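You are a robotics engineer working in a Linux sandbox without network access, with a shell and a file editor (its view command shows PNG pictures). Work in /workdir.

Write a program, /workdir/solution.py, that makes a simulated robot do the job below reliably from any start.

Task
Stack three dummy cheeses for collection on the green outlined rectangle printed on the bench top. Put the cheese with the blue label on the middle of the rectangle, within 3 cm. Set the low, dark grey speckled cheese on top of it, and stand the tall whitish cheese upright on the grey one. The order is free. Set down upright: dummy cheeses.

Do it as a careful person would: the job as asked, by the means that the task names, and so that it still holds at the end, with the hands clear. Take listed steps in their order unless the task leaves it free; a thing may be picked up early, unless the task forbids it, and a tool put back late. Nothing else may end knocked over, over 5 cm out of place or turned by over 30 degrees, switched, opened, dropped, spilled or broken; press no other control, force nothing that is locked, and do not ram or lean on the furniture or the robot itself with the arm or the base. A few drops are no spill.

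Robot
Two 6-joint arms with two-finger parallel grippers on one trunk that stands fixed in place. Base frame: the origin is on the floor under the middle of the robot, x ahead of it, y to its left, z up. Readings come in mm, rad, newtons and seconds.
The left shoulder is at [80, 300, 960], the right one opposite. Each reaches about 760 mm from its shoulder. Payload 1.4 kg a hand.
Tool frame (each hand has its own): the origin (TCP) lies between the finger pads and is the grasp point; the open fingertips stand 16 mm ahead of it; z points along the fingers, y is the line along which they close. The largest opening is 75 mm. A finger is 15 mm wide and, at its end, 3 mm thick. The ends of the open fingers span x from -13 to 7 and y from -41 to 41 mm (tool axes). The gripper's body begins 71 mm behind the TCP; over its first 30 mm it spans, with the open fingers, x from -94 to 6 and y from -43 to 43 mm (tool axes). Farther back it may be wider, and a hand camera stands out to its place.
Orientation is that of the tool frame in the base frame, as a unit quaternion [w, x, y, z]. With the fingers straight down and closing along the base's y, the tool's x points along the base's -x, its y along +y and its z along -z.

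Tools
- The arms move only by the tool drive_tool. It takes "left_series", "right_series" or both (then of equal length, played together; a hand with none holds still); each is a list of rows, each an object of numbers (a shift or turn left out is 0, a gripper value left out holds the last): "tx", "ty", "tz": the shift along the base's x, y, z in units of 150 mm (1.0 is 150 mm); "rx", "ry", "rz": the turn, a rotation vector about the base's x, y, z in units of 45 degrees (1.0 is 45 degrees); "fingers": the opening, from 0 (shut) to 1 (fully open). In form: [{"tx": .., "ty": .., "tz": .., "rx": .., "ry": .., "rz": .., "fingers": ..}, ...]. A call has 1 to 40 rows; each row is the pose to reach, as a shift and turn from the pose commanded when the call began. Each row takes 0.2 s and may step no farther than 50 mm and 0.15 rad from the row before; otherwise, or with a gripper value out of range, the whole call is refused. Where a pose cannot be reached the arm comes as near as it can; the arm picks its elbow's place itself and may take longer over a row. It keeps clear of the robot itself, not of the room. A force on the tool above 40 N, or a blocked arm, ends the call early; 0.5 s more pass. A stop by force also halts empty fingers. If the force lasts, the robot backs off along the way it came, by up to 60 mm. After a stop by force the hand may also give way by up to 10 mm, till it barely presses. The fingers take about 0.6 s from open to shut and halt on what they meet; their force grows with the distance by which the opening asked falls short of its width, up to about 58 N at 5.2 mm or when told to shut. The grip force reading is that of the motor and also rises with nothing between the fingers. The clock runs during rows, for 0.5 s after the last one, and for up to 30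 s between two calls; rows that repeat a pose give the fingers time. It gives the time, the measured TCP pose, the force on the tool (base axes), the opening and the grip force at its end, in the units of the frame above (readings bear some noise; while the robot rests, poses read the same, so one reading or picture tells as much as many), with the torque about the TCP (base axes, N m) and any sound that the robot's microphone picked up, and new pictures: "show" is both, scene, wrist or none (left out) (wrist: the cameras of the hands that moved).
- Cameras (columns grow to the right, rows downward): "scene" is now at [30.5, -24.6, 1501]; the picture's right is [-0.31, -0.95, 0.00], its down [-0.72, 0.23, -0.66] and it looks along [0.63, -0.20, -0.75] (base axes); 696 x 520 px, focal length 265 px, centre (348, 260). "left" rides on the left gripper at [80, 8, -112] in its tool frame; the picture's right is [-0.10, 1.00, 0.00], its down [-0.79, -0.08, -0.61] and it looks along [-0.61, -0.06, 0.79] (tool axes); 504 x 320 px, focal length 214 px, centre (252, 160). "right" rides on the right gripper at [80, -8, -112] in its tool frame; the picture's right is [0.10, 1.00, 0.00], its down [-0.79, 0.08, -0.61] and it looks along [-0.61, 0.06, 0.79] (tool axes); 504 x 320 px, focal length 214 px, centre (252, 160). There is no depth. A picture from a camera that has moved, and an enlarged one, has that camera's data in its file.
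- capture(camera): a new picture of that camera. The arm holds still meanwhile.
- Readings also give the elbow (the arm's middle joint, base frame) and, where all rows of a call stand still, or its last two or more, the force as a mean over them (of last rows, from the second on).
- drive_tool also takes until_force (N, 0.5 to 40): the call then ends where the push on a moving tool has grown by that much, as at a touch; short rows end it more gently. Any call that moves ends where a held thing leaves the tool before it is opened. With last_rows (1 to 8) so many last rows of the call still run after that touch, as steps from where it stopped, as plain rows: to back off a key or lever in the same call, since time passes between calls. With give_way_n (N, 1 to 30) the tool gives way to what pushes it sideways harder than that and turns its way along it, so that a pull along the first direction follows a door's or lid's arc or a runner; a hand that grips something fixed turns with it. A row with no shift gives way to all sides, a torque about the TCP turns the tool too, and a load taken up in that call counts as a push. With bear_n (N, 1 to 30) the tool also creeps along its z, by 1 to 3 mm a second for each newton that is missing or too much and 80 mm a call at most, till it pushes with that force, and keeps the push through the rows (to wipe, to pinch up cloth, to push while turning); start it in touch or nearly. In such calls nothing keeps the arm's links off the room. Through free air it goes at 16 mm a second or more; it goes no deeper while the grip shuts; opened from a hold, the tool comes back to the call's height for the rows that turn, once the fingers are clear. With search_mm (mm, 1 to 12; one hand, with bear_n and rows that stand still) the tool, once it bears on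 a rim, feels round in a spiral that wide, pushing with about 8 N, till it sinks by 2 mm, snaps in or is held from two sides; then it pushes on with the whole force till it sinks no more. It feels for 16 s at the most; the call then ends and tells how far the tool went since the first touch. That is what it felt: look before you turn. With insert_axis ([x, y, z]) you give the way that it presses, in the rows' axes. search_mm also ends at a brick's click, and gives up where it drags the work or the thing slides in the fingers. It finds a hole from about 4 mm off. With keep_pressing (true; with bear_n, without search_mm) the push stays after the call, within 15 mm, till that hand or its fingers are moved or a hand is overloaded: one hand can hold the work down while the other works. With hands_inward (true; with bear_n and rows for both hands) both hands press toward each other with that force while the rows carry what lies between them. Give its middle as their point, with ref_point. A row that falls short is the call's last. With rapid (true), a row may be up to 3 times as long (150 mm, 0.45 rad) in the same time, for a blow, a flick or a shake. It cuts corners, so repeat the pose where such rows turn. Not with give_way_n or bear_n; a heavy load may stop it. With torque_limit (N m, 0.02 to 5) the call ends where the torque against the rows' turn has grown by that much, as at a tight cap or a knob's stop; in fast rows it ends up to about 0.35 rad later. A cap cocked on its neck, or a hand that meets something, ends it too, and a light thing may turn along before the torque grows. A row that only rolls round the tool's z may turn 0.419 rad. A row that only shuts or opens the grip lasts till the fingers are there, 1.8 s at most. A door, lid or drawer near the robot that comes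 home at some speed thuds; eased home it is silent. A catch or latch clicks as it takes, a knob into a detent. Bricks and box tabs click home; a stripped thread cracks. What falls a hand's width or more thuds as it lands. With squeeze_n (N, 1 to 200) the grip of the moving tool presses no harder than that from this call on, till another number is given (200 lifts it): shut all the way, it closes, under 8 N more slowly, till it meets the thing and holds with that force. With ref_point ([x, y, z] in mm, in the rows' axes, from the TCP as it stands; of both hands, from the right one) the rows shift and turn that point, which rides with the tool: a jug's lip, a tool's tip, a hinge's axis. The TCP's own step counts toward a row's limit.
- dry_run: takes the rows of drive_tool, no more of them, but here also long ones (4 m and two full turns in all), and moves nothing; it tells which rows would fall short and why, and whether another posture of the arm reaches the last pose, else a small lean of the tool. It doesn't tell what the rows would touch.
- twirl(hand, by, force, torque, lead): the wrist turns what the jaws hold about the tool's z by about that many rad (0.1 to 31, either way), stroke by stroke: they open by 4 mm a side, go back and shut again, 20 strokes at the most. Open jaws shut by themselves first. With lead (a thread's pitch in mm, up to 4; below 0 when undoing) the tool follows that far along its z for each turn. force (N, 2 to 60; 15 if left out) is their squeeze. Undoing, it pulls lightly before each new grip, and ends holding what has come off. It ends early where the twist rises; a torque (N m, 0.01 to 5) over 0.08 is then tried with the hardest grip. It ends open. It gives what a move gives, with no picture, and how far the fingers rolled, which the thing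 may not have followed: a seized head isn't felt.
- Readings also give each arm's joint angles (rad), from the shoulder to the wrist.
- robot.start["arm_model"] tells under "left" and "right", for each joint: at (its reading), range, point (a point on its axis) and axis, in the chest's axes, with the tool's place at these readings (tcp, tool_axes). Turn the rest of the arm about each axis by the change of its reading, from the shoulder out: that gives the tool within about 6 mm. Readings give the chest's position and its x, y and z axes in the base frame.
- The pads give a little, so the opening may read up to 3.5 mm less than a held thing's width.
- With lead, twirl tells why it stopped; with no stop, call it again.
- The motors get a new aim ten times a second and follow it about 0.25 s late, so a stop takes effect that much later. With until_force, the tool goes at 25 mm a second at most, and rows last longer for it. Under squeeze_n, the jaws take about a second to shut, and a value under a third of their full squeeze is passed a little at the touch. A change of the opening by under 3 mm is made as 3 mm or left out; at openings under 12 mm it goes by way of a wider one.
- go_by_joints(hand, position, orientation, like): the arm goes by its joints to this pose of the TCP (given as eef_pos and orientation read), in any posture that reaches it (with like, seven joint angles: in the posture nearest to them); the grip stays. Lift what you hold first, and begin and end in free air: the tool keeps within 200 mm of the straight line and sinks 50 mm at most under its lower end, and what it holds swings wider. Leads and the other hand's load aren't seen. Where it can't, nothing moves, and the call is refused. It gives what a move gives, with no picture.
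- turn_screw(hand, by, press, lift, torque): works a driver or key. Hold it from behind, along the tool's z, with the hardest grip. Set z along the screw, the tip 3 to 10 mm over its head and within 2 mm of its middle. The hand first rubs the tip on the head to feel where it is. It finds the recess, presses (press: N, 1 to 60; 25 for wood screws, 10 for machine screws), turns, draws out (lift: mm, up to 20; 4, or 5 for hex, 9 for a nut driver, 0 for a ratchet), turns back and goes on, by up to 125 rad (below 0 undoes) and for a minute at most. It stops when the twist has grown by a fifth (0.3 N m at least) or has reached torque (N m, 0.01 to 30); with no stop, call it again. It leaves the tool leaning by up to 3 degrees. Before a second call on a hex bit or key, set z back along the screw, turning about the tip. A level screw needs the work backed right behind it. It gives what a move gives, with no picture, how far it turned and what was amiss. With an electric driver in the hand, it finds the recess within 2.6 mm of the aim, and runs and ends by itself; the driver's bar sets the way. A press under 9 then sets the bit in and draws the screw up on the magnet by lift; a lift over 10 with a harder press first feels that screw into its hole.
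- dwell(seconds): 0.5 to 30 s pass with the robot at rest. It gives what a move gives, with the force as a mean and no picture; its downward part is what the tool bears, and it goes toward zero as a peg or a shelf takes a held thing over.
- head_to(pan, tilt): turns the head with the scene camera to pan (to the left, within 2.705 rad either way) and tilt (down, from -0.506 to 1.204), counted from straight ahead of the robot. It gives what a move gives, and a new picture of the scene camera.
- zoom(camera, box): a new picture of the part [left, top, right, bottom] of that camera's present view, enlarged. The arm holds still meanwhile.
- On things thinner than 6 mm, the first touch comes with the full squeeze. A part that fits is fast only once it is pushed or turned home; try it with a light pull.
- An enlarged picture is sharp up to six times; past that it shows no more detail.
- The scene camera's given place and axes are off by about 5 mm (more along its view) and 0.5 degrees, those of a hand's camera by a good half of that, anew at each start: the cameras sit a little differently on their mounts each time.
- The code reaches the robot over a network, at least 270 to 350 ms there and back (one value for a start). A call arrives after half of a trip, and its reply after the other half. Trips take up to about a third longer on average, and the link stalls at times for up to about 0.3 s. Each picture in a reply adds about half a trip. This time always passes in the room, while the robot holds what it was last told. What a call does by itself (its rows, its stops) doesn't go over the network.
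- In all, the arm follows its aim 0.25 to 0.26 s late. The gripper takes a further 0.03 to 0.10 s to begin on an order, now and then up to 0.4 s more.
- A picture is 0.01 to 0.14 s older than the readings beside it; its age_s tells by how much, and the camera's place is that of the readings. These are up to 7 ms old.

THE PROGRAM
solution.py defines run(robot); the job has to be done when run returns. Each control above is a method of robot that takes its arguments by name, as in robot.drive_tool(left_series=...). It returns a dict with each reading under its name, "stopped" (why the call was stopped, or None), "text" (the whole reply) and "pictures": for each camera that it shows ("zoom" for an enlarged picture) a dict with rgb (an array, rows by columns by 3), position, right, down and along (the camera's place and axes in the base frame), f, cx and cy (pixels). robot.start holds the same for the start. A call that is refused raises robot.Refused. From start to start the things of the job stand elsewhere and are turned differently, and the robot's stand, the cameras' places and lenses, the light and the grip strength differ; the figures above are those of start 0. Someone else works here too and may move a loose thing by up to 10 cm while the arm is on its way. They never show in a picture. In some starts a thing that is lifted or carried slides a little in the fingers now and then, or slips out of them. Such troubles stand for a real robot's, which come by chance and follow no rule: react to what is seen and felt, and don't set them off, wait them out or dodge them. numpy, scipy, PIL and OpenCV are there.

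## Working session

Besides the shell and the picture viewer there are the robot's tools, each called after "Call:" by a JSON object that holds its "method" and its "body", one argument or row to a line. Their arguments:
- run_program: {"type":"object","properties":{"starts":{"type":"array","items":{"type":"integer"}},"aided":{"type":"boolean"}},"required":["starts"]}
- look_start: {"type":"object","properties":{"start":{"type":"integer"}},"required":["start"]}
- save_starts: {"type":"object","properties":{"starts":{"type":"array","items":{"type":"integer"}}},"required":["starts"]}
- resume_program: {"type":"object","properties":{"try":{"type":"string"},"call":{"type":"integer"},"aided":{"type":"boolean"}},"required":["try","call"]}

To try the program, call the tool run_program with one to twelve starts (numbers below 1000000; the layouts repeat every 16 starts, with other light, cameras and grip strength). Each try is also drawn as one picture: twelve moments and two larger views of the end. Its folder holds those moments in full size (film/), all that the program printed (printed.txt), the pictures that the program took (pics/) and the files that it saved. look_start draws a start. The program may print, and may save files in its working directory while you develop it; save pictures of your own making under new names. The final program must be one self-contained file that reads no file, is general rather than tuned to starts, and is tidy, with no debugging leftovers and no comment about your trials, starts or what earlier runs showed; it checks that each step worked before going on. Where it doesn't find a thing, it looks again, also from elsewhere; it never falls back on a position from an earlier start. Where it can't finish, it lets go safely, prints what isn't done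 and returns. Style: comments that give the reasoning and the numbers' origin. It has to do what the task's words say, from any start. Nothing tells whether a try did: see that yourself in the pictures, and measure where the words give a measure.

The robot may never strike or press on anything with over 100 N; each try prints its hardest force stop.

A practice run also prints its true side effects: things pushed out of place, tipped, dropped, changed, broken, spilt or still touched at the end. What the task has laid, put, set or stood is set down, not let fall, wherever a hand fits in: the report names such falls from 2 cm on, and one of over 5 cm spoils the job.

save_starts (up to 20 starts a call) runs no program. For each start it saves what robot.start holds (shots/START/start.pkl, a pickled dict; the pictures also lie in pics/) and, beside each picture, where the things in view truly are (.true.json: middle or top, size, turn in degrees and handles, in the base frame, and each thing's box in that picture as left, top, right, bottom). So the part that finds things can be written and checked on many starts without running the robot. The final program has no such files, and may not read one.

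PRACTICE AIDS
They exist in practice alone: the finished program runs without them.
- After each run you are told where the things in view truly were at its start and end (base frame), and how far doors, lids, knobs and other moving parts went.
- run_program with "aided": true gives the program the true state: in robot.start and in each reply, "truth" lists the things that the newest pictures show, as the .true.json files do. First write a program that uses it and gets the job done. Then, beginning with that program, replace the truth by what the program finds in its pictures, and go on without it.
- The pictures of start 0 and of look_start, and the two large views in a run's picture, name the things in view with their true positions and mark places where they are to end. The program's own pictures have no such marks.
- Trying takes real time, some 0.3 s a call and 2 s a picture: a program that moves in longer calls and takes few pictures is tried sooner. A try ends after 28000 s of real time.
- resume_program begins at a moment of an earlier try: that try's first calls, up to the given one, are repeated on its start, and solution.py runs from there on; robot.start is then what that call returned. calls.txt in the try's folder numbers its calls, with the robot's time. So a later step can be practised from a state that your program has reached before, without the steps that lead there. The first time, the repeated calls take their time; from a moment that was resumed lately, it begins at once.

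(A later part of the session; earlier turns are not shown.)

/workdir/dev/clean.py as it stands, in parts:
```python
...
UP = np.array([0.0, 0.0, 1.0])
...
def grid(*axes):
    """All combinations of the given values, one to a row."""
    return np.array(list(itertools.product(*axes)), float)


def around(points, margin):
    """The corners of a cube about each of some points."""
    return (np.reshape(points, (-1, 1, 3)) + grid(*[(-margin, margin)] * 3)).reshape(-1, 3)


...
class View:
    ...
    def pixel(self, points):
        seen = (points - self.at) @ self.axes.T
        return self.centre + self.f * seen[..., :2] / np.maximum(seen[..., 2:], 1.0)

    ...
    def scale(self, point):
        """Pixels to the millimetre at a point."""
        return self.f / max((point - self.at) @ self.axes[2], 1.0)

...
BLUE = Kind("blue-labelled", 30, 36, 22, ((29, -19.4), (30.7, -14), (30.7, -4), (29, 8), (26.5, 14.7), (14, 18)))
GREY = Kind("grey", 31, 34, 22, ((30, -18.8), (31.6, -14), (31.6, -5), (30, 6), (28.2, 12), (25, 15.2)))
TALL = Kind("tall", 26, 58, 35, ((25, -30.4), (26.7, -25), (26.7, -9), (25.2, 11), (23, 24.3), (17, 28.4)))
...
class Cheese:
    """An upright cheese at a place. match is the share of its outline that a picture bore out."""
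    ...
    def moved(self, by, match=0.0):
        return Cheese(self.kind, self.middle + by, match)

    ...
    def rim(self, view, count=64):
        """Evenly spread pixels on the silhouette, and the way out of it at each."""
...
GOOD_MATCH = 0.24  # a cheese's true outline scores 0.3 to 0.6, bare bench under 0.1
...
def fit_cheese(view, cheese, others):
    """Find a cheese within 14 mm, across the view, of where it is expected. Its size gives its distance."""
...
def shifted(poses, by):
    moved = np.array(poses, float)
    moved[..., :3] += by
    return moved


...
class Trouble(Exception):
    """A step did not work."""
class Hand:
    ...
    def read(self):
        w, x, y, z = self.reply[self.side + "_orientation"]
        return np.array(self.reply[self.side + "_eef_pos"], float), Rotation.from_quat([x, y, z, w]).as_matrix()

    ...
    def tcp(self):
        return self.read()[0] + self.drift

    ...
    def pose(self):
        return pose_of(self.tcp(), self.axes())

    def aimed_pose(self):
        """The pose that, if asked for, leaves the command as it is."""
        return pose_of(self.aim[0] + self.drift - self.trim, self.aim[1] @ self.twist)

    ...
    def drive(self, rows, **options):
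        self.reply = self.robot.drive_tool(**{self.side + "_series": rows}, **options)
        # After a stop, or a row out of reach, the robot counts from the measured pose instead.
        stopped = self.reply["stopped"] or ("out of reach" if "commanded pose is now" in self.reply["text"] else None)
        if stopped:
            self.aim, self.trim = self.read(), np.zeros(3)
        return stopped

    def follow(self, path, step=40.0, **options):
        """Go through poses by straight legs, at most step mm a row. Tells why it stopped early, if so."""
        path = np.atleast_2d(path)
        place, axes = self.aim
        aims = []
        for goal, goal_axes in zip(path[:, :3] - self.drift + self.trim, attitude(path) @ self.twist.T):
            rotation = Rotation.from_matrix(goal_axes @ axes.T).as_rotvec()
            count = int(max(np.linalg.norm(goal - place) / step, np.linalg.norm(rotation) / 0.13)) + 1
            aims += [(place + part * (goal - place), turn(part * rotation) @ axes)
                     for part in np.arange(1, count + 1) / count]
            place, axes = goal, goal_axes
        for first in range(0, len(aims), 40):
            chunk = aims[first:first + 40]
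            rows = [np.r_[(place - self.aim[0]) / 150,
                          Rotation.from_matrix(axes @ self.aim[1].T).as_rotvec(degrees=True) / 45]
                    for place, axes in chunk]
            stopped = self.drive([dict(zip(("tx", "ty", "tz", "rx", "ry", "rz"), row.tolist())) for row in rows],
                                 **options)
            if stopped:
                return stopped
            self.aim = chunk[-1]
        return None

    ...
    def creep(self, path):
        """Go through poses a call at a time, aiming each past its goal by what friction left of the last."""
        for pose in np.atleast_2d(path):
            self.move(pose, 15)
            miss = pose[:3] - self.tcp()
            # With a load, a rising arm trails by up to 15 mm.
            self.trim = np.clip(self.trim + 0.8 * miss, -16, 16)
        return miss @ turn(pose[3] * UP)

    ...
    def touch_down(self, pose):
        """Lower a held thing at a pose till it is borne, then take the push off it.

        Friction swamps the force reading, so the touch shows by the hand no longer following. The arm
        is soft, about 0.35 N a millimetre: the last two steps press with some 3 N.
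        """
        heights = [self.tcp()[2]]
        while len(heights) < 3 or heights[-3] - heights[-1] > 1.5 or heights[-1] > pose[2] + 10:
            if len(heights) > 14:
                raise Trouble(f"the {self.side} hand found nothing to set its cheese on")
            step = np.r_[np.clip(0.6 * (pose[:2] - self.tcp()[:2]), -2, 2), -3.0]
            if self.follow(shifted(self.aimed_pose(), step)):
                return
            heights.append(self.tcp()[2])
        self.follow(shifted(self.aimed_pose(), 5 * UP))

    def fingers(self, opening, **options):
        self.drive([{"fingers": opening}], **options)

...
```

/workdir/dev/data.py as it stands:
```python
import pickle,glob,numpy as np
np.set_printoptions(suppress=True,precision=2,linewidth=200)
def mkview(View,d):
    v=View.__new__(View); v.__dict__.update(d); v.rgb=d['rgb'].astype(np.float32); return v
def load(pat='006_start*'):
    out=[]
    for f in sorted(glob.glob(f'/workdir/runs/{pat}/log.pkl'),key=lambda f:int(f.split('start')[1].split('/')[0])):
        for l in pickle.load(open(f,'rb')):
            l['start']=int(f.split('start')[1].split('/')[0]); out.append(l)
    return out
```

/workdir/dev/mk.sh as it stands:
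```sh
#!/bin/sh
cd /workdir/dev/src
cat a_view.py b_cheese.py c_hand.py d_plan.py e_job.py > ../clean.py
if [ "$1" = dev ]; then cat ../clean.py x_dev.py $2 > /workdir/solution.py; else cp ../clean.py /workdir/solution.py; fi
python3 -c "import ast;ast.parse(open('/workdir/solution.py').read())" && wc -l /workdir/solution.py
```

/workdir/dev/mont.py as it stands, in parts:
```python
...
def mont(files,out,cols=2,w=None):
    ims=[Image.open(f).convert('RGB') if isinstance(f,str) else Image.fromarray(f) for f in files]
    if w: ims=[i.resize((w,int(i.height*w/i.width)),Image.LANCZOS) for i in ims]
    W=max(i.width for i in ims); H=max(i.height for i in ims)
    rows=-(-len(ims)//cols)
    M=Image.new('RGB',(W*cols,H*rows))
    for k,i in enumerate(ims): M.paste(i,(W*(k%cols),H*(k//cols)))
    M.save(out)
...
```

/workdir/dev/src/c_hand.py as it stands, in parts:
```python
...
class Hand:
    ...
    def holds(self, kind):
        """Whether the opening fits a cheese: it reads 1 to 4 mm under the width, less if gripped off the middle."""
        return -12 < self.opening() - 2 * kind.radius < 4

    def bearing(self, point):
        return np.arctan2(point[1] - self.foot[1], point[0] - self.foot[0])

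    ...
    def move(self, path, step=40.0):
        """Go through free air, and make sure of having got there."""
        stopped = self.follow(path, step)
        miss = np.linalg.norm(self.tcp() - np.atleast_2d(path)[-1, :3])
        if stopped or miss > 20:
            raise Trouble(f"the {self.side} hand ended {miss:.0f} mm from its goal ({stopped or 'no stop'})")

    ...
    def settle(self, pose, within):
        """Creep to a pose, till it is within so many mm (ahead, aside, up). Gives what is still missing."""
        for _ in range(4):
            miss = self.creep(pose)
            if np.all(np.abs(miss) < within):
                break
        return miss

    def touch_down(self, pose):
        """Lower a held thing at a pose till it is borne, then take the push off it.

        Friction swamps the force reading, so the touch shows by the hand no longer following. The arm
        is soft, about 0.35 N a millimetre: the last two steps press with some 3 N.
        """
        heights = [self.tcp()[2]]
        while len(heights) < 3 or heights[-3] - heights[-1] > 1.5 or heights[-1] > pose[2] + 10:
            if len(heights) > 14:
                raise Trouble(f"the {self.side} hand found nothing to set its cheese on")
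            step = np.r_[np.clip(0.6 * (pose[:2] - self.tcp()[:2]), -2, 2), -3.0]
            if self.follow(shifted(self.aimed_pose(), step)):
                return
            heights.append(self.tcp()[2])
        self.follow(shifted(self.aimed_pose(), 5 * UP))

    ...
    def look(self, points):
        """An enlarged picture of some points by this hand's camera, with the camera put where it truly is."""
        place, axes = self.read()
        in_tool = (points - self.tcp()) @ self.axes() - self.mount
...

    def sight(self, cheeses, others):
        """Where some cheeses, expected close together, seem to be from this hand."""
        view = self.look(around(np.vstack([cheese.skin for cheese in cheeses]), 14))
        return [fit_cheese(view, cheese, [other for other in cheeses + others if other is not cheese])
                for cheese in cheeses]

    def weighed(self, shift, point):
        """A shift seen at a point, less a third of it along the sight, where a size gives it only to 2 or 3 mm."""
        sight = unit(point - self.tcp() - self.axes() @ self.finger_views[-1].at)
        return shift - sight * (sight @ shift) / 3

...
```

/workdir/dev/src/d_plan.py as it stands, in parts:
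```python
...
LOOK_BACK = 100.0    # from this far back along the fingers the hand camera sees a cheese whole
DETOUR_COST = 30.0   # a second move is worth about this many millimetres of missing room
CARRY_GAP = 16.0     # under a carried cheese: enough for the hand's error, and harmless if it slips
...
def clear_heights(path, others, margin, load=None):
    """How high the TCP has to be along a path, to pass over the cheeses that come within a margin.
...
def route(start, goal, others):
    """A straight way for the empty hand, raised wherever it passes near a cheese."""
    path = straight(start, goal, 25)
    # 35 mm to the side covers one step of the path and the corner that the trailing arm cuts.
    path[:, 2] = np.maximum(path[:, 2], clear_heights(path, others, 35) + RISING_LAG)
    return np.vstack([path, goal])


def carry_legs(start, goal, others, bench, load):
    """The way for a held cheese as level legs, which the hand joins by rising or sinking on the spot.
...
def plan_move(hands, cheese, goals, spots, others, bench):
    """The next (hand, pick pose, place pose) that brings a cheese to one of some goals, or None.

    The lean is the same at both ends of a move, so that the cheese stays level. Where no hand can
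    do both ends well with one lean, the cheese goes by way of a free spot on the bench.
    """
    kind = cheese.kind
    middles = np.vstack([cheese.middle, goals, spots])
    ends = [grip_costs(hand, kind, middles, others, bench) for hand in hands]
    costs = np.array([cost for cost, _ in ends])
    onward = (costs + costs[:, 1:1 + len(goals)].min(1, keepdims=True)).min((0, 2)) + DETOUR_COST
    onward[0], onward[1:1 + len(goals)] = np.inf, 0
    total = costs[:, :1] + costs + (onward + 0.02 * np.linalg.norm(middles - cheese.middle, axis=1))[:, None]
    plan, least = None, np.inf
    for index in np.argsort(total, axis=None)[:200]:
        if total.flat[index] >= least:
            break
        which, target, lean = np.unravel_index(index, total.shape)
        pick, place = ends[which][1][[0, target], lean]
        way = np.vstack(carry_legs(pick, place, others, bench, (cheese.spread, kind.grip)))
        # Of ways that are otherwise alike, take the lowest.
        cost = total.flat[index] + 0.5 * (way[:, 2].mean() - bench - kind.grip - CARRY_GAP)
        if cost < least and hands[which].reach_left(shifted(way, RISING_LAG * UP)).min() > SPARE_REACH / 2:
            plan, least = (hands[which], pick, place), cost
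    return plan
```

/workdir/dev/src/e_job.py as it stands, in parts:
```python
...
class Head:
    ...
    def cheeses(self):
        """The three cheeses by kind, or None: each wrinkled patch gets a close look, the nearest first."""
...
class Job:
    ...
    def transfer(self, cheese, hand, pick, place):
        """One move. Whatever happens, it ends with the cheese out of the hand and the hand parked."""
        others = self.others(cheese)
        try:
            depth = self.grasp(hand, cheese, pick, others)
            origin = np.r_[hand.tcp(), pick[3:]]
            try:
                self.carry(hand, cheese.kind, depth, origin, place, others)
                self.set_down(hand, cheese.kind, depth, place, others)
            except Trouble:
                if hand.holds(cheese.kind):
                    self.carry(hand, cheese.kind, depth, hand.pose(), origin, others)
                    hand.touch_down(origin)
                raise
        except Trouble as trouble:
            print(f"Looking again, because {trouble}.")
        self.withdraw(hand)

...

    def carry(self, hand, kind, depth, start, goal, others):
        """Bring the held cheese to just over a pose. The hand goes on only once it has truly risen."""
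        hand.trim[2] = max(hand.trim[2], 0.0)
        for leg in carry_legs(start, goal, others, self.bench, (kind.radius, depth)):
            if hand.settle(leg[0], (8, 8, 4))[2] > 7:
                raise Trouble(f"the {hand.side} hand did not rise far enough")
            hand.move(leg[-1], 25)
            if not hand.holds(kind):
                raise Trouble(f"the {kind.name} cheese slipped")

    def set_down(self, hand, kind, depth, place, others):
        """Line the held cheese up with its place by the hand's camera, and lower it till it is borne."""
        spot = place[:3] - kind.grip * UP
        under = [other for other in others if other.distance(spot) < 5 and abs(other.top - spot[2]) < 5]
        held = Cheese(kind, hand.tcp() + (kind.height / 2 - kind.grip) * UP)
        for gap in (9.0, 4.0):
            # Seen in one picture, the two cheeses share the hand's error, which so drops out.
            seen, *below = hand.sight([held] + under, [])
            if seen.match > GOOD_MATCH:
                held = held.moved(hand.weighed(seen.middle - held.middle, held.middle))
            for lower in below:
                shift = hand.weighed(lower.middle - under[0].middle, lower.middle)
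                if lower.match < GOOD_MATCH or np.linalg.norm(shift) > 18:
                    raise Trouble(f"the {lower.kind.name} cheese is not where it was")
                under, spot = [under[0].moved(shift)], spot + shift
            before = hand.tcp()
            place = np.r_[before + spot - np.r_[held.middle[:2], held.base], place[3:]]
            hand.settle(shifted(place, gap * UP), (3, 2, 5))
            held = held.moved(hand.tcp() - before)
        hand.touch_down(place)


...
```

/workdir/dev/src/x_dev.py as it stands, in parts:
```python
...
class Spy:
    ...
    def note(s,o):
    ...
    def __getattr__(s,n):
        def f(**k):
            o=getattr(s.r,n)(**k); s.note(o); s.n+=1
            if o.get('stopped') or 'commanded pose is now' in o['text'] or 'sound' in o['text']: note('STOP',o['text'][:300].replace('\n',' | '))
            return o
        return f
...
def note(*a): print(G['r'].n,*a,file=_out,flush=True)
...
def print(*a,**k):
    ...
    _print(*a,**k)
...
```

```bash
cd /workdir/dev && python3 - <<'E'
s=open('src/c_hand.py').read()
a=s.index("        for first in range(0, len(aims), 40):"); b=s.index("            stopped = self.drive([dict(zip(")
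s=s[:a]+'''        for first in range(0, len(aims), 38):
            chunk = aims[first:first + 38]
            rows = [np.r_[(place - self.aim[0]) / 150,
                          Rotation.from_matrix(axes @ self.aim[1].T).as_rotvec(degrees=True) / 45]
                    for place, axes in [self.aim] + chunk + chunk[-1:]]
            # The soft arm swings once in about three rows, and friction would hold it where it has
            # overshot to. A mean over three rows starts and stops it without a swing.
            rows = ndimage.uniform_filter1d(np.array(rows), 3, axis=0, mode="nearest")
'''+s[b:]
s=s.replace('''            # With a load, a rising arm trails by up to 15 mm.
            self.trim = np.clip(self.trim + 0.8 * miss, -16, 16)''','''            # With a load, a rising arm trails by up to 20 mm.
            self.trim = np.clip(self.trim + 0.8 * miss, -12, [12, 12, 24])''')
a=s.index("        heights = [self.tcp()[2]]"); b=s.index("    def fingers(")
s=s[:a]+'''        stalls = 0
        for _ in range(16):
            before = self.tcp()[2]
            if self.follow(shifted(self.aimed_pose(), -2.5 * UP)):
                return
            stalls = stalls + 1 if before - self.tcp()[2] < 1.2 else 0
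            # Friction stalls a step too, so a touch that comes early has to last.
            gap = self.tcp()[2] - pose[2]
            if stalls >= (1 if gap < 4 else 2 if gap < 8 else 8):
                self.follow(shifted(self.aimed_pose(), 2 * stalls * UP))
                return
        raise Trouble(f"the {self.side} hand found nothing to set its cheese on")

'''+s[b:]
s=s.replace("is soft, about 0.35 N a millimetre: the last two steps press with some 3 N.","is soft, about 0.35 N a millimetre: each step past the touch adds about 1 N.")
open('src/c_hand.py','w').write(s)
s=open('src/d_plan.py').read()
s=s.replace("# 35 mm to the side covers one step of the path and the corner that the trailing arm cuts.","# 55 mm to the side covers one step of the path and the corner that the trailing arm cuts.").replace("clear_heights(path, others, 35)","clear_heights(path, others, 55)")
s=s.replace('''        # Of ways that are otherwise alike, take the lowest.
        cost = total.flat[index] + 0.5 * (way[:, 2].mean() - bench - kind.grip - CARRY_GAP)
''','''        # Of ways that are otherwise alike, take the lowest; height that the goal itself asks for counts less.
        lifts = way[:, 2, None] - CARRY_GAP - [bench + kind.grip, place[2]]
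        cost = total.flat[index] + np.maximum(lifts, 0).mean(0) @ [0.1, 0.4]
''').replace("DETOUR_COST = 30.0","DETOUR_COST = 35.0")
open('src/d_plan.py','w').write(s)
E
./mk.sh dev; python3 t13.py | cut -c1-120
cat > t14.py <<'E'
exec(open('clean.py').read())
from data import *
from mont import mont
import sys
K=dict(blue=BLUE,grey=GREY,tall=TALL)
def crop(v,cs,r=55,size=300):
    im=v.rgb.astype(np.uint8).copy()
    for c,col in zip(cs,[(255,0,0),(0,255,255),(255,255,0)]):
        for u in c.rim(v)[0]: cv2.circle(im,tuple(np.rint(u).astype(int).tolist()),1,col,-1)
    r=int(r*v.scale(cs[0].middle)); return cv2.resize(cv2.getRectSubPix(im,(2*r,2*r),tuple(np.clip(v.pixel(cs[0].middle),1,np.array(im.shape[1::-1])-2))),(size,size))[::-1,::-1].copy()
if __name__=='__main__':
    R=[]
    for l in load(sys.argv[1]):
        if l['tag']!='sight': continue
        v=mkview(View,l['view']); G=[Cheese(K[k],m) for k,m in l['guess']]; O=[Cheese(K[k],m) for k,m in l['others']]
        for g in G:
            c=fit_cheese(v,g,[o for o in G+O if o is not g]); d=np.linalg.norm(c.middle-g.middle)
            R.append((c.match-(0.04*max(d-5,0) if not O else 0),l['start'],l['n'],g.kind.name,round(c.match,2),(c.middle-g.middle).round(1).tolist(),crop(v,[c,g])))
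    R.sort(key=lambda r:r[0])
    for r in R[:12]: print(*r[1:-1])
    mont([r[-1] for r in R[:12]],'../pics/a.png',6)
E
python3 t14.py '00[78]_start*'
```

```text
1126 /workdir/solution.py
0 True ['br l40 16x135', 'gr l46 16x60,52x120', 'tr l52 16x125,17x5,86x140'] 0.7
1 True ['br l46 16x105', 'gr l46 16x80,52x120', 'tl l46 16x130', 'tr l52 16x45,86x140'] 1.0
2 True ['br l46 16x160', 'gr l46 16x80,52x120', 'tr l52 16x155,86x135'] 0.8
3 True ['br l42 16x145', 'gr l46 16x60,52x115', 'tr l52 16x155,86x135'] 0.8
4 True ['bl l48 16x20,27x120,16x45', 'gr l46 16x85,52x115', 'tl l58 16x190,86x115'] 0.8
5 True ['bl l48 27x135,16x10', 'gr l46 16x60,52x120', 'tl l58 16x155,86x115'] 0.8
6 True ['br l46 16x85', 'gr l46 16x65,52x115', 'tr l52 16x135,86x135'] 0.6
7 True ['bl l48 16x135', 'br l46 16x80', 'gr l46 16x60,52x120', 'tl l50 16x125', 'tr l52 16x45,86x140'] 1.4
8 True ['bl l48 16x140', 'gr l46 16x85,52x115', 'tl l58 16x185,86x115'] 0.8
9 True ['br l38 16x125', 'gr l46 16x55,52x120', 'tr l52 16x135,86x135'] 0.8
10 True ['bl l48 27x140,16x25', 'gr l46 16x70,52x115', 'tl l58 16x155,86x115'] 0.7
11 True ['br l48 16x165', 'gr l46 16x60,52x120', 'tr l58 16x155,86x140'] 0.8
12 True ['br l46 16x160', 'gr l46 16x65,52x120', 'tr l52 16x160,86x135'] 0.8
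13 True ['br l42 16x140', 'gr l46 16x95,52x120', 'tr l54 16x150,86x140'] 0.8
14 True ['br l34 16x150', 'gr l46 16x80,52x105', 'tl l52 16x150,86x125'] 0.8
15 True ['br l46 16x120', 'gr l46 16x85,52x120', 'tl l42 16x90', 'tr l52 16x75,86x135'] 1.0
25 34 blue-labelled 0.41 [-7.5, -1.6, -11.7]
6 25 blue-labelled 0.12 [7.2, -3.0, -2.3]
29 26 blue-labelled 0.15 [-10.4, -2.1, -5.6]
4 170 tall 0.29 [-0.5, 0.3, -7.7]
8 71 grey 0.3 [-5.8, -2.9, -2.9]
16 65 grey 0.27 [1.4, 1.1, -4.2]
8 67 grey 0.45 [-7.2, -4.7, -3.2]
23 35 blue-labelled 0.3 [-3.6, -1.6, 4.0]
16 68 grey 0.49 [-1.2, 0.2, -10.3]
19 27 blue-labelled 0.28 [-5.0, -2.8, 3.0]
8 34 blue-labelled 0.32 [-5.5, 0.8, -1.7]
15 110 tall 0.31 [-3.9, -3.0, 3.1]
```

View /workdir/pics/a.png

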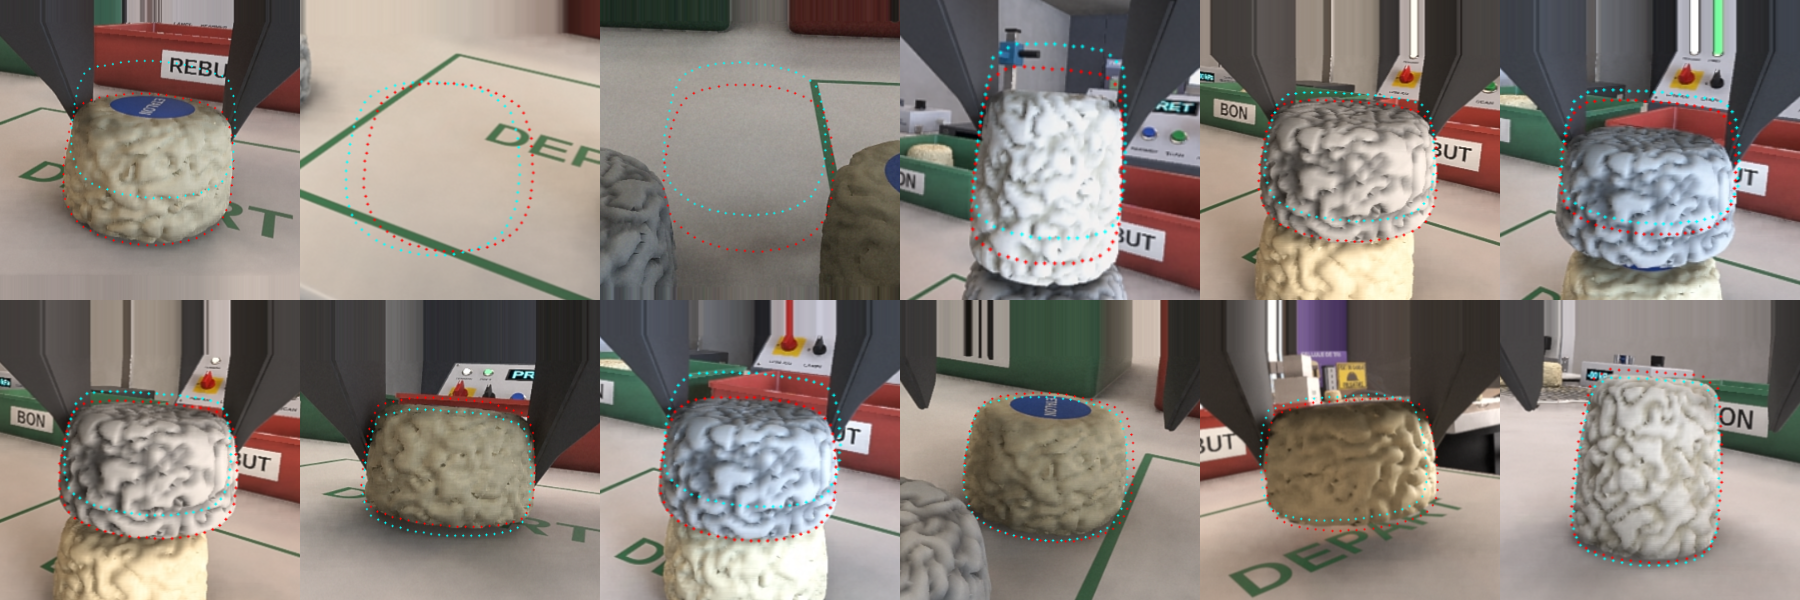

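```bash
cd /workdir && for p in "008_start25 34" "008_start4 170" "008_start8 71" "007_start16 65" "007_start16 68" "008_start8 67"; do set -- $p; grep "^$2 .*sight" runs/$1/notes.txt | head -1 | sed 's/  */ /g'; done; sed -n '/^30 /,/^44 /p' runs/008_start25/notes.txt | sed 's/  */ /g' | cut -c1-130
```

```text
34 sight blue q0.41 vs guess [ -7.7 0.3 -11.7] vs true [-1. 1.3 2.9] vs tcp [ -7.7 0.3 -15.7] tilt 0
170 sight tall q0.29 vs guess [-0.4 0.5 -7.7] vs true [ 1.4 -0.8 11.1] vs tcp [ -0.4 0.5 -13.7] tilt 1
71 sight grey q0.30 vs guess [-6.5 -0.1 -2.9] vs true [-1.7 3.9 8.2] vs tcp [-12.5 -1.1 -11.7] tilt 6
65 sight grey q0.27 vs guess [ 1.7 0.5 -4.2] vs true [ 4.3 1.3 12.3] vs tcp [ 1.7 0.5 -9.2] tilt 1
68 sight grey q0.49 vs guess [ -1.1 0.6 -10.3] vs true [1.8 0.8 2.6] vs tcp [ -0.2 1.1 -19.3] tilt 0
67 sight grey q0.45 vs guess [-8.6 -1.1 -3.2] vs true [0.5 1.7 9. ] vs tcp [-8.6 -1.1 -8.2] tilt 1
30 to [555.9 -54.6 946.5] off [ 0.6 -0.2 -0.4] trim [ 3.6 0.3 -2. ] z 946.1 F [-6.8, -1.7, -1.3] 74.9
31 fingers 56.2
32 to [558.9 -53.6 963.2] off [ 1.3 0.6 -0.2] trim [3.2 0.5 0. ] z 963.0 F [-11.2, -5.8, -5.2] 56.2
33 to [ 559.6 -168.4 963.2] off [ 4.5 0.6 -4. ] trim [ 2.1 -0.2 0.2] z 959.2 F [5.9, 1.7, 1.4] 53.4
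34 sight blue q0.41 vs guess [ -7.7 0.3 -11.7] vs true [-1. 1.3 2.9] vs tcp [ -7.7 0.3 -15.7] tilt 0
35 to [ 565.8 -167.2 965.7] off [-1.1 0.2 -1.7] trim [ 2.1 -0.2 0.2] z 964.0 F [-8.7, -1.5, -3.7] 53.4
36 sight blue q0.58 vs guess [ 1.1 -0. -0.3] vs true [2.2 0.6 2. ] vs tcp [ -5.3 0.4 -16.4] tilt 0
37 to [ 565.1 -167.3 960.8] off [-0.1 -0.1 2.7] trim [ 3. -0.4 1.5] z 963.5 F [-1.5, -0.1, -0.6] 53.4
37 touch_down [ 565.1 -167.3 956.8]
38 to [ 565.1 -167.3 960. ] off [0.8 0.1 2.8] trim [ 3.1 -0.3 -0.6] z 962.8 F [3.2, 0.7, 3.0] 53.4
39 to [ 564.6 -167.5 957. ] off [1.4 0.3 2. ] trim [ 3.1 -0.3 -0.6] z 959.0 F [3.4, 1.6, 2.0] 53.4
40 to [ 564.1 -167.8 954. ] off [4. 0.1 4.7] trim [ 3.1 -0.3 -0.6] z 958.7 F [-2.4, 0.0, 0.5] 53.4
41 to [ 562.4 -168.1 951. ] off [6.3 0.4 7.6] trim [ 3.1 -0.3 -0.6] z 958.6 F [5.6, 2.0, 4.8] 53.4
42 to [ 562.4 -168.1 956. ] off [6.3 0.4 2.9] trim [ 3.1 -0.3 -0.6] z 958.9 F [2.2, 1.0, -1.0] 53.4
42 touched [3.5 0.2 2.1]
43 fingers 74.9
44 to [ 500.2 -184.5 1032.6] off [ 7.7 0.1 -2.6] trim [ 3.1 -0.3 -0.6] z 1030.0 F [8.0, 2.8, 2.3] 74.9
```

```bash
cd /workdir/dev && python3 - <<'E'
s=open('src/c_hand.py').read()
a=s.index("        view = self.look(around(np.vstack([cheese.skin"); b=s.index("    def weighed(")
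s=s[:a]+'''        view = self.look(around(np.vstack([cheese.skin for cheese in cheeses]), 17))
        starts = grid((-9, 0, 9), (-9, 0, 9)) @ view.axes[:2]
        found = []
        for cheese in cheeses:
            rest = [other for other in found + cheeses[len(found) + 1:] + others]
            found.append(max((fit_cheese(view, cheese.moved(start), rest) for start in starts),
                             key=lambda seen: seen.match))
        return found

'''.replace("[other for other in found + cheeses[len(found) + 1:] + others]","found + cheeses[len(found) + 1:] + others")+s[b:]
s=s.replace('''"""Where some cheeses, expected close together, seem to be from this hand."""''','''"""Where some cheeses seem to be from this hand, each within about 20 mm of where it is expected."""''')
open('src/c_hand.py','w').write(s)

s=open('src/e_job.py').read()
s=s.replace('''            origin = np.r_[hand.tcp(), pick[3:]]
            try:
                self.carry(hand, cheese.kind, depth, origin, place, others)
                self.set_down(hand, cheese.kind, depth, place, others)
            except Trouble:
                if hand.holds(cheese.kind):
                    self.carry(hand, cheese.kind, depth, hand.pose(), origin, others)
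                    hand.touch_down(origin)
                raise
''','''            try:
                self.carry(hand, cheese.kind, depth, place, others)
                self.set_down(hand, cheese.kind, place, others)
            except Trouble:
                # A cheese that is still held goes back to where it came from.
                if hand.holds(cheese.kind):
                    self.carry(hand, cheese.kind, depth, pick, others)
                    self.set_down(hand, cheese.kind, pick, others)
                raise
''')
a=s.index("    def carry("); b=s.index("    def set_down(")
s=s[:a]+'''    def carry(self, hand, kind, depth, goal, others):
        """Bring the held cheese to just over a pose. The hand goes on only once it has truly risen."""
        hand.trim[2] = max(hand.trim[2], 0.0)
        slid = 0.0
        for leg in carry_legs(hand.aimed_pose(), goal, others, self.bench, (kind.radius, depth)):
            hand.rise(shifted(leg[0], slid * UP))
            if leg[0, 2] - depth > self.bench + GREY.height:
                # Before passing over another cheese, see whether this one has slid down in the fingers.
                expected = hand.as_gripped(kind)
                seen, = hand.sight([expected], others)
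                slid = np.clip(expected.base - seen.base, 0, 20) if seen.match > GOOD_MATCH else 10.0
                if slid > 4:
                    hand.rise(shifted(leg[0], slid * UP))
            hand.move(shifted(leg[-1], slid * UP), 20)
            if not hand.holds(kind):
                raise Trouble(f"the {kind.name} cheese slipped")

'''+s[b:]
s=s.replace("def set_down(self, hand, kind, depth, place, others)","def set_down(self, hand, kind, place, others)")
s=s.replace("        held = Cheese(kind, hand.tcp() + (kind.height / 2 - kind.grip) * UP)\n","        held = hand.as_gripped(kind)\n")
open('src/e_job.py','w').write(s)
s=open('src/c_hand.py').read()
s=s.replace('''    def touch_down(''','''    def rise(self, pose):
        if self.settle(pose, (8, 8, 4))[2] > 7:
            raise Trouble(f"the {self.side} hand did not rise far enough")

    def touch_down(''')
s=s.replace('''    def bearing(''','''    def as_gripped(self, kind):
        """The held cheese, if it hasn't shifted in the fingers."""
        return Cheese(kind, self.tcp() + (kind.height / 2 - kind.grip) * UP)

    def bearing(''')
open('src/c_hand.py','w').write(s)
s=open('src/x_dev.py').read()
s=s.replace("note('STOP',o['text'][:300].replace('\\n',' | '))","note('STOP',o.get('stopped'),[l for l in o['text'].split('\\n') if not l.startswith(('left_','right_','t:','chest','head'))])")
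open('src/x_dev.py','w').write(s)
E
./mk.sh dev
```

```text
1146 /workdir/solution.py
```

Call:
{"method": "run_program", "body": {
  "starts": [4,16,17,18,20,21,22,24,26,28,30,39],
  "aided": true
}}

```text
start 4: the program ran to its end; ended at 214 s after 126 calls; force stops 0; side effects: none; picture: runs/009_start4/film.png
truly, at the start (base frame, mm): blue-labelled dummy cheese middle [579.0, 113.0, 948.0], turned 90.0 degrees; green pick-up mark top [565.0, -65.0, 930.0], turned -90.0 degrees; ash grey dummy cheese middle [495.0, 110.0, 947.0], turned -90.0 degrees; tall white dummy cheese middle [528.0, 223.0, 959.0], turned -161.0 degrees; top right drawer middle [629.0, 105.0, 798.0], slid to 0.0 (shut 0.0, open 380.0); second right drawer middle [629.0, 105.0, 649.0], slid to 0.0 (shut 0.0, open 380.0)
truly, at the end (base frame, mm): blue-labelled dummy cheese middle [563.0, -66.0, 948.0], turned 85.0 degrees; green pick-up mark top [565.0, -65.0, 930.0], turned -90.0 degrees; ash grey dummy cheese middle [565.0, -66.0, 983.0], turned -105.0 degrees; tall white dummy cheese middle [564.0, -67.0, 1029.0], turned 176.0 degrees; round dummy cheese middle [810.0, 235.0, 954.0], turned -90.0 degrees; pass tray middle [800.0, 190.0, 955.0], turned -90.0 degrees; top right drawer middle [629.0, 105.0, 798.0], slid to 0.0 (shut 0.0, open 380.0); reject tray middle [800.0, -50.0, 955.0], turned -90.0 degrees
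truly, parts that move: top right drawer slides from 0 (shut) to 380 (open) mm: 0 at the start, 0 to 0 on the way, 0 at the end; second right drawer slides from 0 (shut) to 380 (open) mm: 0 at the start, 0 to 0 on the way, 0 at the end
Looking again, because the blue-labelled cheese is not where it was.

start 16: the program ran to its end; ended at 184 s after 112 calls; force stops 0; side effects: none; picture: runs/009_start16/film.png
truly, at the start (base frame, mm): blue-labelled dummy cheese middle [538.0, 8.0, 948.0], turned -4.0 degrees; green pick-up mark top [515.0, -115.0, 930.0], turned -90.0 degrees; ash grey dummy cheese middle [443.0, 36.0, 947.0], turned -85.0 degrees; tall white dummy cheese middle [500.0, 140.0, 959.0], turned -90.0 degrees; top right drawer middle [579.0, 55.0, 798.0], slid to 0.0 (shut 0.0, open 380.0); reject tray middle [750.0, -100.0, 955.0], turned -90.0 degrees; undersized dummy cheese middle [750.0, -60.0, 947.0], turned -90.0 degrees; second right drawer middle [579.0, 55.0, 649.0], slid to 0.0 (shut 0.0, open 380.0)
truly, at the end (base frame, mm): blue-labelled dummy cheese middle [516.0, -116.0, 948.0], turned -5.0 degrees; green pick-up mark top [515.0, -115.0, 930.0], turned -90.0 degrees; ash grey dummy cheese middle [516.0, -117.0, 983.0], turned -104.0 degrees; tall white dummy cheese middle [518.0, -118.0, 1029.0], turned -113.0 degrees; round dummy cheese middle [760.0, 185.0, 954.0], turned -90.0 degrees; pass tray middle [750.0, 140.0, 955.0], turned -90.0 degrees; reject tray middle [750.0, -100.0, 955.0], turned -90.0 degrees; undersized dummy cheese middle [750.0, -60.0, 947.0], turned -90.0 degrees; top right drawer middle [579.0, 55.0, 798.0], slid to 0.0 (shut 0.0, open 380.0); flat orange dummy cheese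 middle [850.0, 300.0, 944.0], turned -90.0 degrees; wire rack middle [785.0, 520.0, 936.0], turned -89.0 degrees
truly, parts that move: top right drawer slides from 0 (shut) to 380 (open) mm: 0 at the start, 0 to 0 on the way, 0 at the end; second right drawer slides from 0 (shut) to 380 (open) mm: 0 at the start, 0 to 0 on the way, 0 at the end

start 17: the program ran to its end; ended at 645 s after 387 calls; force stops 0; side effects: none; picture: runs/009_start17/film.png
truly, at the start (base frame, mm): blue-labelled dummy cheese middle [575.0, -26.0, 948.0], turned -42.0 degrees; green pick-up mark top [615.0, -115.0, 930.0], turned -90.0 degrees; ash grey dummy cheese middle [545.0, 60.0, 947.0], turned -90.0 degrees; tall white dummy cheese middle [579.0, 165.0, 959.0], turned -109.0 degrees; top right drawer middle [679.0, 55.0, 798.0], slid to 0.0 (shut 0.0, open 380.0); second right drawer middle [679.0, 55.0, 649.0], slid to 0.0 (shut 0.0, open 380.0)
truly, at the end (base frame, mm): blue-labelled dummy cheese middle [617.0, -111.0, 948.0], turned -43.0 degrees; green pick-up mark top [615.0, -115.0, 930.0], turned -90.0 degrees; ash grey dummy cheese middle [600.0, -53.0, 947.0], turned -105.0 degrees; tall white dummy cheese middle [594.0, 88.0, 959.0], turned -122.0 degrees; round dummy cheese middle [860.0, 185.0, 954.0], turned -90.0 degrees; top right drawer middle [679.0, 55.0, 798.0], slid to 0.0 (shut 0.0, open 380.0)
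truly, parts that move: top right drawer slides from 0 (shut) to 380 (open) mm: 0 at the start, 0 to 0 on the way, 0 at the end; second right drawer slides from 0 (shut) to 380 (open) mm: 0 at the start, 0 to 0 on the way, 0 at the end
Looking again, because the blue-labelled cheese is not where it was.
Looking again, because the right hand ended 17 mm from its goal (stopped in row 7 (right hand): the held thing left the tool; the commanded pose is now the measured one).
Not done, because too many moves went wrong. Not seen in place: the grey, the tall cheese.

start 18: the program ran to its end; ended at 179 s after 113 calls; force stops 0; side effects: none; picture: runs/009_start18/film.png
truly, at the start (base frame, mm): blue-labelled dummy cheese middle [598.0, -17.0, 948.0], turned -167.0 degrees; green pick-up mark top [565.0, -165.0, 930.0], turned -90.0 degrees; ash grey dummy cheese middle [483.0, 4.0, 947.0], turned -45.0 degrees; tall white dummy cheese middle [537.0, 108.0, 959.0], turned -57.0 degrees; top right drawer middle [629.0, 5.0, 798.0], slid to 0.0 (shut 0.0, open 380.0)
truly, at the end (base frame, mm): blue-labelled dummy cheese middle [565.0, -163.0, 948.0], turned -177.0 degrees; green pick-up mark top [565.0, -165.0, 930.0], turned -90.0 degrees; ash grey dummy cheese middle [569.0, -163.0, 983.0], turned -64.0 degrees; tall white dummy cheese middle [569.0, -164.0, 1029.0], turned -85.0 degrees; reject tray middle [800.0, -150.0, 955.0], turned -90.0 degrees; round dummy cheese middle [810.0, 135.0, 954.0], turned -90.0 degrees; undersized dummy cheese middle [800.0, -110.0, 947.0], turned -90.0 degrees; pass tray middle [800.0, 90.0, 955.0], turned -90.0 degrees; wire rack middle [835.0, 470.0, 936.0], turned -89.0 degrees; top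 right drawer middle [629.0, 5.0, 798.0], slid to 0.0 (shut 0.0, open 380.0)
truly, parts that move: top right drawer slides from 0 (shut) to 380 (open) mm: 0 at the start, 0 to 0 on the way, 0 at the end; second right drawer slides from 0 (shut) to 380 (open) mm: 0 at the start, 0 to 0 on the way, 0 at the end

start 20: the program ran to its end; ended at 207 s after 125 calls; force stops 0; side effects: none; picture: runs/009_start20/film.png
truly, at the start (base frame, mm): blue-labelled dummy cheese middle [579.0, 113.0, 948.0], turned 90.0 degrees; green pick-up mark top [565.0, -65.0, 930.0], turned -90.0 degrees; ash grey dummy cheese middle [495.0, 110.0, 947.0], turned -90.0 degrees; tall white dummy cheese middle [528.0, 223.0, 959.0], turned -161.0 degrees; top right drawer middle [629.0, 105.0, 798.0], slid to 0.0 (shut 0.0, open 380.0); second right drawer middle [629.0, 105.0, 649.0], slid to 0.0 (shut 0.0, open 380.0)
truly, at the end (base frame, mm): blue-labelled dummy cheese middle [565.0, -67.0, 948.0], turned 73.0 degrees; green pick-up mark top [565.0, -65.0, 930.0], turned -90.0 degrees; ash grey dummy cheese middle [566.0, -66.0, 983.0], turned -108.0 degrees; tall white dummy cheese middle [563.0, -64.0, 1029.0], turned 174.0 degrees; round dummy cheese middle [810.0, 235.0, 954.0], turned -90.0 degrees; pass tray middle [800.0, 190.0, 955.0], turned -90.0 degrees; top right drawer middle [629.0, 105.0, 798.0], slid to 0.0 (shut 0.0, open 380.0)
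truly, parts that move: top right drawer slides from 0 (shut) to 380 (open) mm: 0 at the start, 0 to 0 on the way, 0 at the end; second right drawer slides from 0 (shut) to 380 (open) mm: 0 at the start, 0 to 0 on the way, 0 at the end

start 21: the program ran to its end; ended at 199 s after 116 calls; force stops 0; side effects: none; picture: runs/009_start21/film.png
truly, at the start (base frame, mm): blue-labelled dummy cheese middle [600.0, 69.0, 948.0], turned -90.0 degrees; green pick-up mark top [565.0, -65.0, 930.0], turned -90.0 degrees; ash grey dummy cheese middle [479.0, 78.0, 947.0], turned -75.0 degrees; tall white dummy cheese middle [550.0, 190.0, 959.0], turned -90.0 degrees; top right drawer middle [629.0, 105.0, 798.0], slid to 0.0 (shut 0.0, open 380.0); second right drawer middle [629.0, 105.0, 649.0], slid to 0.0 (shut 0.0, open 380.0)
truly, at the end (base frame, mm): blue-labelled dummy cheese middle [564.0, -63.0, 948.0], turned -83.0 degrees; green pick-up mark top [565.0, -65.0, 930.0], turned -90.0 degrees; ash grey dummy cheese middle [569.0, -62.0, 983.0], turned -53.0 degrees; tall white dummy cheese middle [569.0, -62.0, 1029.0], turned -112.0 degrees; round dummy cheese middle [810.0, 235.0, 954.0], turned -90.0 degrees; pass tray middle [800.0, 190.0, 955.0], turned -90.0 degrees; top right drawer middle [629.0, 105.0, 798.0], slid to 0.0 (shut 0.0, open 380.0); reject tray middle [800.0, -50.0, 955.0], turned -90.0 degrees
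truly, parts that move: top right drawer slides from 0 (shut) to 380 (open) mm: 0 at the start, 0 to 0 on the way, 0 at the end; second right drawer slides from 0 (shut) to 380 (open) mm: 0 at the start, 0 to 0 on the way, 0 at the end
Looking again, because the grey cheese is not where it was.

start 22: the program ran to its end; ended at 190 s after 120 calls; force stops 0; side effects: none; picture: runs/009_start22/film.png
truly, at the start (base frame, mm): blue-labelled dummy cheese middle [511.0, -110.0, 948.0], turned 13.0 degrees; green pick-up mark top [565.0, -165.0, 930.0], turned -90.0 degrees; ash grey dummy cheese middle [532.0, 0.0, 947.0], turned -18.0 degrees; tall white dummy cheese middle [550.0, 90.0, 959.0], turned -90.0 degrees; top right drawer middle [629.0, 5.0, 798.0], slid to 0.0 (shut 0.0, open 380.0)
truly, at the end (base frame, mm): blue-labelled dummy cheese middle [567.0, -159.0, 948.0], turned 6.0 degrees; green pick-up mark top [565.0, -165.0, 930.0], turned -90.0 degrees; ash grey dummy cheese middle [568.0, -159.0, 983.0], turned -37.0 degrees; tall white dummy cheese middle [569.0, -160.0, 1029.0], turned -109.0 degrees; reject tray middle [800.0, -150.0, 955.0], turned -90.0 degrees; undersized dummy cheese middle [800.0, -110.0, 947.0], turned -90.0 degrees; round dummy cheese middle [810.0, 135.0, 954.0], turned -90.0 degrees; pass tray middle [800.0, 90.0, 955.0], turned -90.0 degrees; wire rack middle [835.0, 470.0, 936.0], turned -89.0 degrees
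truly, parts that move: top right drawer slides from 0 (shut) to 380 (open) mm: 0 at the start, 0 to 0 on the way, 0 at the end; second right drawer slides from 0 (shut) to 380 (open) mm: 0 at the start, 0 to 0 on the way, 0 at the end

start 24: the program ran to its end; ended at 313 s after 183 calls; force stops 0; side effects: none; picture: runs/009_start24/film.png
truly, at the start (base frame, mm): blue-labelled dummy cheese middle [576.0, 68.0, 948.0], turned 101.0 degrees; green pick-up mark top [565.0, -65.0, 930.0], turned -90.0 degrees; ash grey dummy cheese middle [495.0, 110.0, 947.0], turned -90.0 degrees; tall white dummy cheese middle [521.0, 216.0, 959.0], turned -144.0 degrees; top right drawer middle [629.0, 105.0, 798.0], slid to 0.0 (shut 0.0, open 380.0); second right drawer middle [629.0, 105.0, 649.0], slid to 0.0 (shut 0.0, open 380.0)
truly, at the end (base frame, mm): blue-labelled dummy cheese middle [564.0, -61.0, 948.0], turned 69.0 degrees; green pick-up mark top [565.0, -65.0, 930.0], turned -90.0 degrees; ash grey dummy cheese middle [569.0, -58.0, 983.0], turned -106.0 degrees; tall white dummy cheese middle [569.0, -60.0, 1029.0], turned -172.0 degrees; round dummy cheese middle [810.0, 235.0, 954.0], turned -90.0 degrees; pass tray middle [800.0, 190.0, 955.0], turned -90.0 degrees; top right drawer middle [629.0, 105.0, 798.0], slid to 0.0 (shut 0.0, open 380.0); reject tray middle [800.0, -50.0, 955.0], turned -90.0 degrees
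truly, parts that move: top right drawer slides from 0 (shut) to 380 (open) mm: 0 at the start, 0 to 0 on the way, 0 at the end; second right drawer slides from 0 (shut) to 380 (open) mm: 0 at the start, 0 to 0 on the way, 0 at the end
Looking again, because the right hand ended 3 mm from its goal (stopped in row 4 (right hand): the held thing left the tool; the commanded pose is now the measured one).

start 26: the program ran to its end; ended at 206 s after 128 calls; force stops 0; side effects: none; picture: runs/009_start26/film.png
truly, at the start (base frame, mm): blue-labelled dummy cheese middle [608.0, 88.0, 948.0], turned 126.0 degrees; green pick-up mark top [565.0, -65.0, 930.0], turned -90.0 degrees; ash grey dummy cheese middle [503.0, 99.0, 947.0], turned -90.0 degrees; tall white dummy cheese middle [550.0, 190.0, 959.0], turned -90.0 degrees; top right drawer middle [629.0, 105.0, 798.0], slid to 0.0 (shut 0.0, open 380.0); second right drawer middle [629.0, 105.0, 649.0], slid to 0.0 (shut 0.0, open 380.0)
truly, at the end (base frame, mm): blue-labelled dummy cheese middle [568.0, -67.0, 948.0], turned 121.0 degrees; green pick-up mark top [565.0, -65.0, 930.0], turned -90.0 degrees; ash grey dummy cheese middle [561.0, -65.0, 983.0], turned -110.0 degrees; tall white dummy cheese middle [560.0, -66.0, 1029.0], turned -140.0 degrees; round dummy cheese middle [810.0, 235.0, 954.0], turned -90.0 degrees; pass tray middle [800.0, 190.0, 955.0], turned -90.0 degrees; top right drawer middle [629.0, 105.0, 798.0], slid to 0.0 (shut 0.0, open 380.0)
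truly, parts that move: top right drawer slides from 0 (shut) to 380 (open) mm: 0 at the start, 0 to 0 on the way, 0 at the end; second right drawer slides from 0 (shut) to 380 (open) mm: 0 at the start, 0 to 0 on the way, 0 at the end
Looking again, because the right hand ended 8 mm from its goal (stopped in row 8 (right hand): the held thing left the tool; the commanded pose is now the measured one).
Looking again, because the left hand ended 79 mm from its goal (stopped in row 5 (left hand): the held thing left the tool; the commanded pose is now the measured one).

start 28: the program ran to its end; ended at 181 s after 109 calls; force stops 0; side effects: none; picture: runs/009_start28/film.png
truly, at the start (base frame, mm): blue-labelled dummy cheese middle [595.0, -15.0, 948.0], turned 70.0 degrees; green pick-up mark top [565.0, -165.0, 930.0], turned -90.0 degrees; ash grey dummy cheese middle [481.0, -12.0, 947.0], turned -64.0 degrees; tall white dummy cheese middle [531.0, 112.0, 959.0], turned 142.0 degrees; top right drawer middle [629.0, 5.0, 798.0], slid to 0.0 (shut 0.0, open 380.0)
truly, at the end (base frame, mm): blue-labelled dummy cheese middle [565.0, -165.0, 948.0], turned 57.0 degrees; green pick-up mark top [565.0, -165.0, 930.0], turned -90.0 degrees; ash grey dummy cheese middle [567.0, -164.0, 983.0], turned -83.0 degrees; tall white dummy cheese middle [567.0, -165.0, 1029.0], turned 116.0 degrees; reject tray middle [800.0, -150.0, 955.0], turned -90.0 degrees; undersized dummy cheese middle [800.0, -110.0, 947.0], turned -90.0 degrees; round dummy cheese middle [810.0, 135.0, 954.0], turned -90.0 degrees; pass tray middle [800.0, 90.0, 955.0], turned -90.0 degrees; wire rack middle [835.0, 470.0, 936.0], turned -89.0 degrees
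truly, parts that move: top right drawer slides from 0 (shut) to 380 (open) mm: 0 at the start, 0 to 0 on the way, 0 at the end; second right drawer slides from 0 (shut) to 380 (open) mm: 0 at the start, 0 to 0 on the way, 0 at the end

start 30: the program ran to its end; ended at 170 s after 105 calls; force stops 0; side effects: none; picture: runs/009_start30/film.png
truly, at the start (base frame, mm): blue-labelled dummy cheese middle [538.0, -76.0, 948.0], turned -159.0 degrees; green pick-up mark top [424.0, -163.0, 930.0], turned -135.0 degrees; ash grey dummy cheese middle [472.0, 4.0, 947.0], turned 63.0 degrees; tall white dummy cheese middle [594.0, 28.0, 959.0], turned -135.0 degrees; reject tray middle [601.0, -318.0, 955.0], turned -135.0 degrees; undersized dummy cheese middle [629.0, -290.0, 947.0], turned -135.0 degrees; top right drawer middle [590.0, -88.0, 798.0], slid to 0.0 (shut 0.0, open 380.0)
truly, at the end (base frame, mm): blue-labelled dummy cheese middle [422.0, -162.0, 948.0], turned -173.0 degrees; green pick-up mark top [424.0, -163.0, 930.0], turned -135.0 degrees; ash grey dummy cheese middle [424.0, -161.0, 983.0], turned 48.0 degrees; tall white dummy cheese middle [425.0, -162.0, 1029.0], turned -147.0 degrees; reject tray middle [601.0, -318.0, 955.0], turned -135.0 degrees; undersized dummy cheese middle [629.0, -290.0, 947.0], turned -135.0 degrees; pass tray middle [771.0, -149.0, 955.0], turned -135.0 degrees; top right drawer middle [590.0, -88.0, 798.0], slid to 0.0 (shut 0.0, open 380.0); round dummy cheese middle [810.0, -124.0, 954.0], turned -135.0 degrees; emergency stop middle [772.0, -567.0, 1023.0], slid to 0.0 (shut 0.0, open 7.0); suction cup middle [877.0, -297.0, 949.0], turned -135.0 degrees
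truly, parts that move: top right drawer slides from 0 (shut) to 380 (open) mm: 0 at the start, 0 to 0 on the way, 0 at the end; emergency stop slides from 0 (shut) to 7 (open) mm: 0 at the start, 0 to 0 on the way, 0 at the end; scan button slides from 0 (shut) to 4 (open) mm: -0 at the start, -0 to -0 on the way, -0 at the end; second right drawer slides from 0 (shut) to 380 (open) mm: 0 at the start, 0 to 0 on the way, 0 at the end

start 39: the program ran to its end; ended at 367 s after 226 calls; force stops 0; side effects: none; picture: runs/009_start39/film.png
truly, at the start (base frame, mm): blue-labelled dummy cheese middle [621.0, 34.0, 948.0], turned 35.0 degrees; green pick-up mark top [615.0, -115.0, 930.0], turned -90.0 degrees; ash grey dummy cheese middle [531.0, 32.0, 947.0], turned -171.0 degrees; tall white dummy cheese middle [594.0, 161.0, 959.0], turned 71.0 degrees; top right drawer middle [679.0, 55.0, 798.0], slid to 0.0 (shut 0.0, open 380.0); second right drawer middle [679.0, 55.0, 649.0], slid to 0.0 (shut 0.0, open 380.0)
truly, at the end (base frame, mm): blue-labelled dummy cheese middle [615.0, -112.0, 948.0], turned 46.0 degrees; green pick-up mark top [615.0, -115.0, 930.0], turned -90.0 degrees; ash grey dummy cheese middle [618.0, -111.0, 983.0], turned -139.0 degrees; tall white dummy cheese middle [617.0, -113.0, 1029.0], turned 46.0 degrees; round dummy cheese middle [860.0, 185.0, 954.0], turned -90.0 degrees
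truly, parts that move: top right drawer slides from 0 (shut) to 380 (open) mm: 0 at the start, 0 to 0 on the way, 0 at the end; second right drawer slides from 0 (shut) to 380 (open) mm: 0 at the start, 0 to 0 on the way, 0 at the end
Looking again, because the grey cheese is not where it was.
Looking again, because the blue-labelled cheese is not where it was.
```

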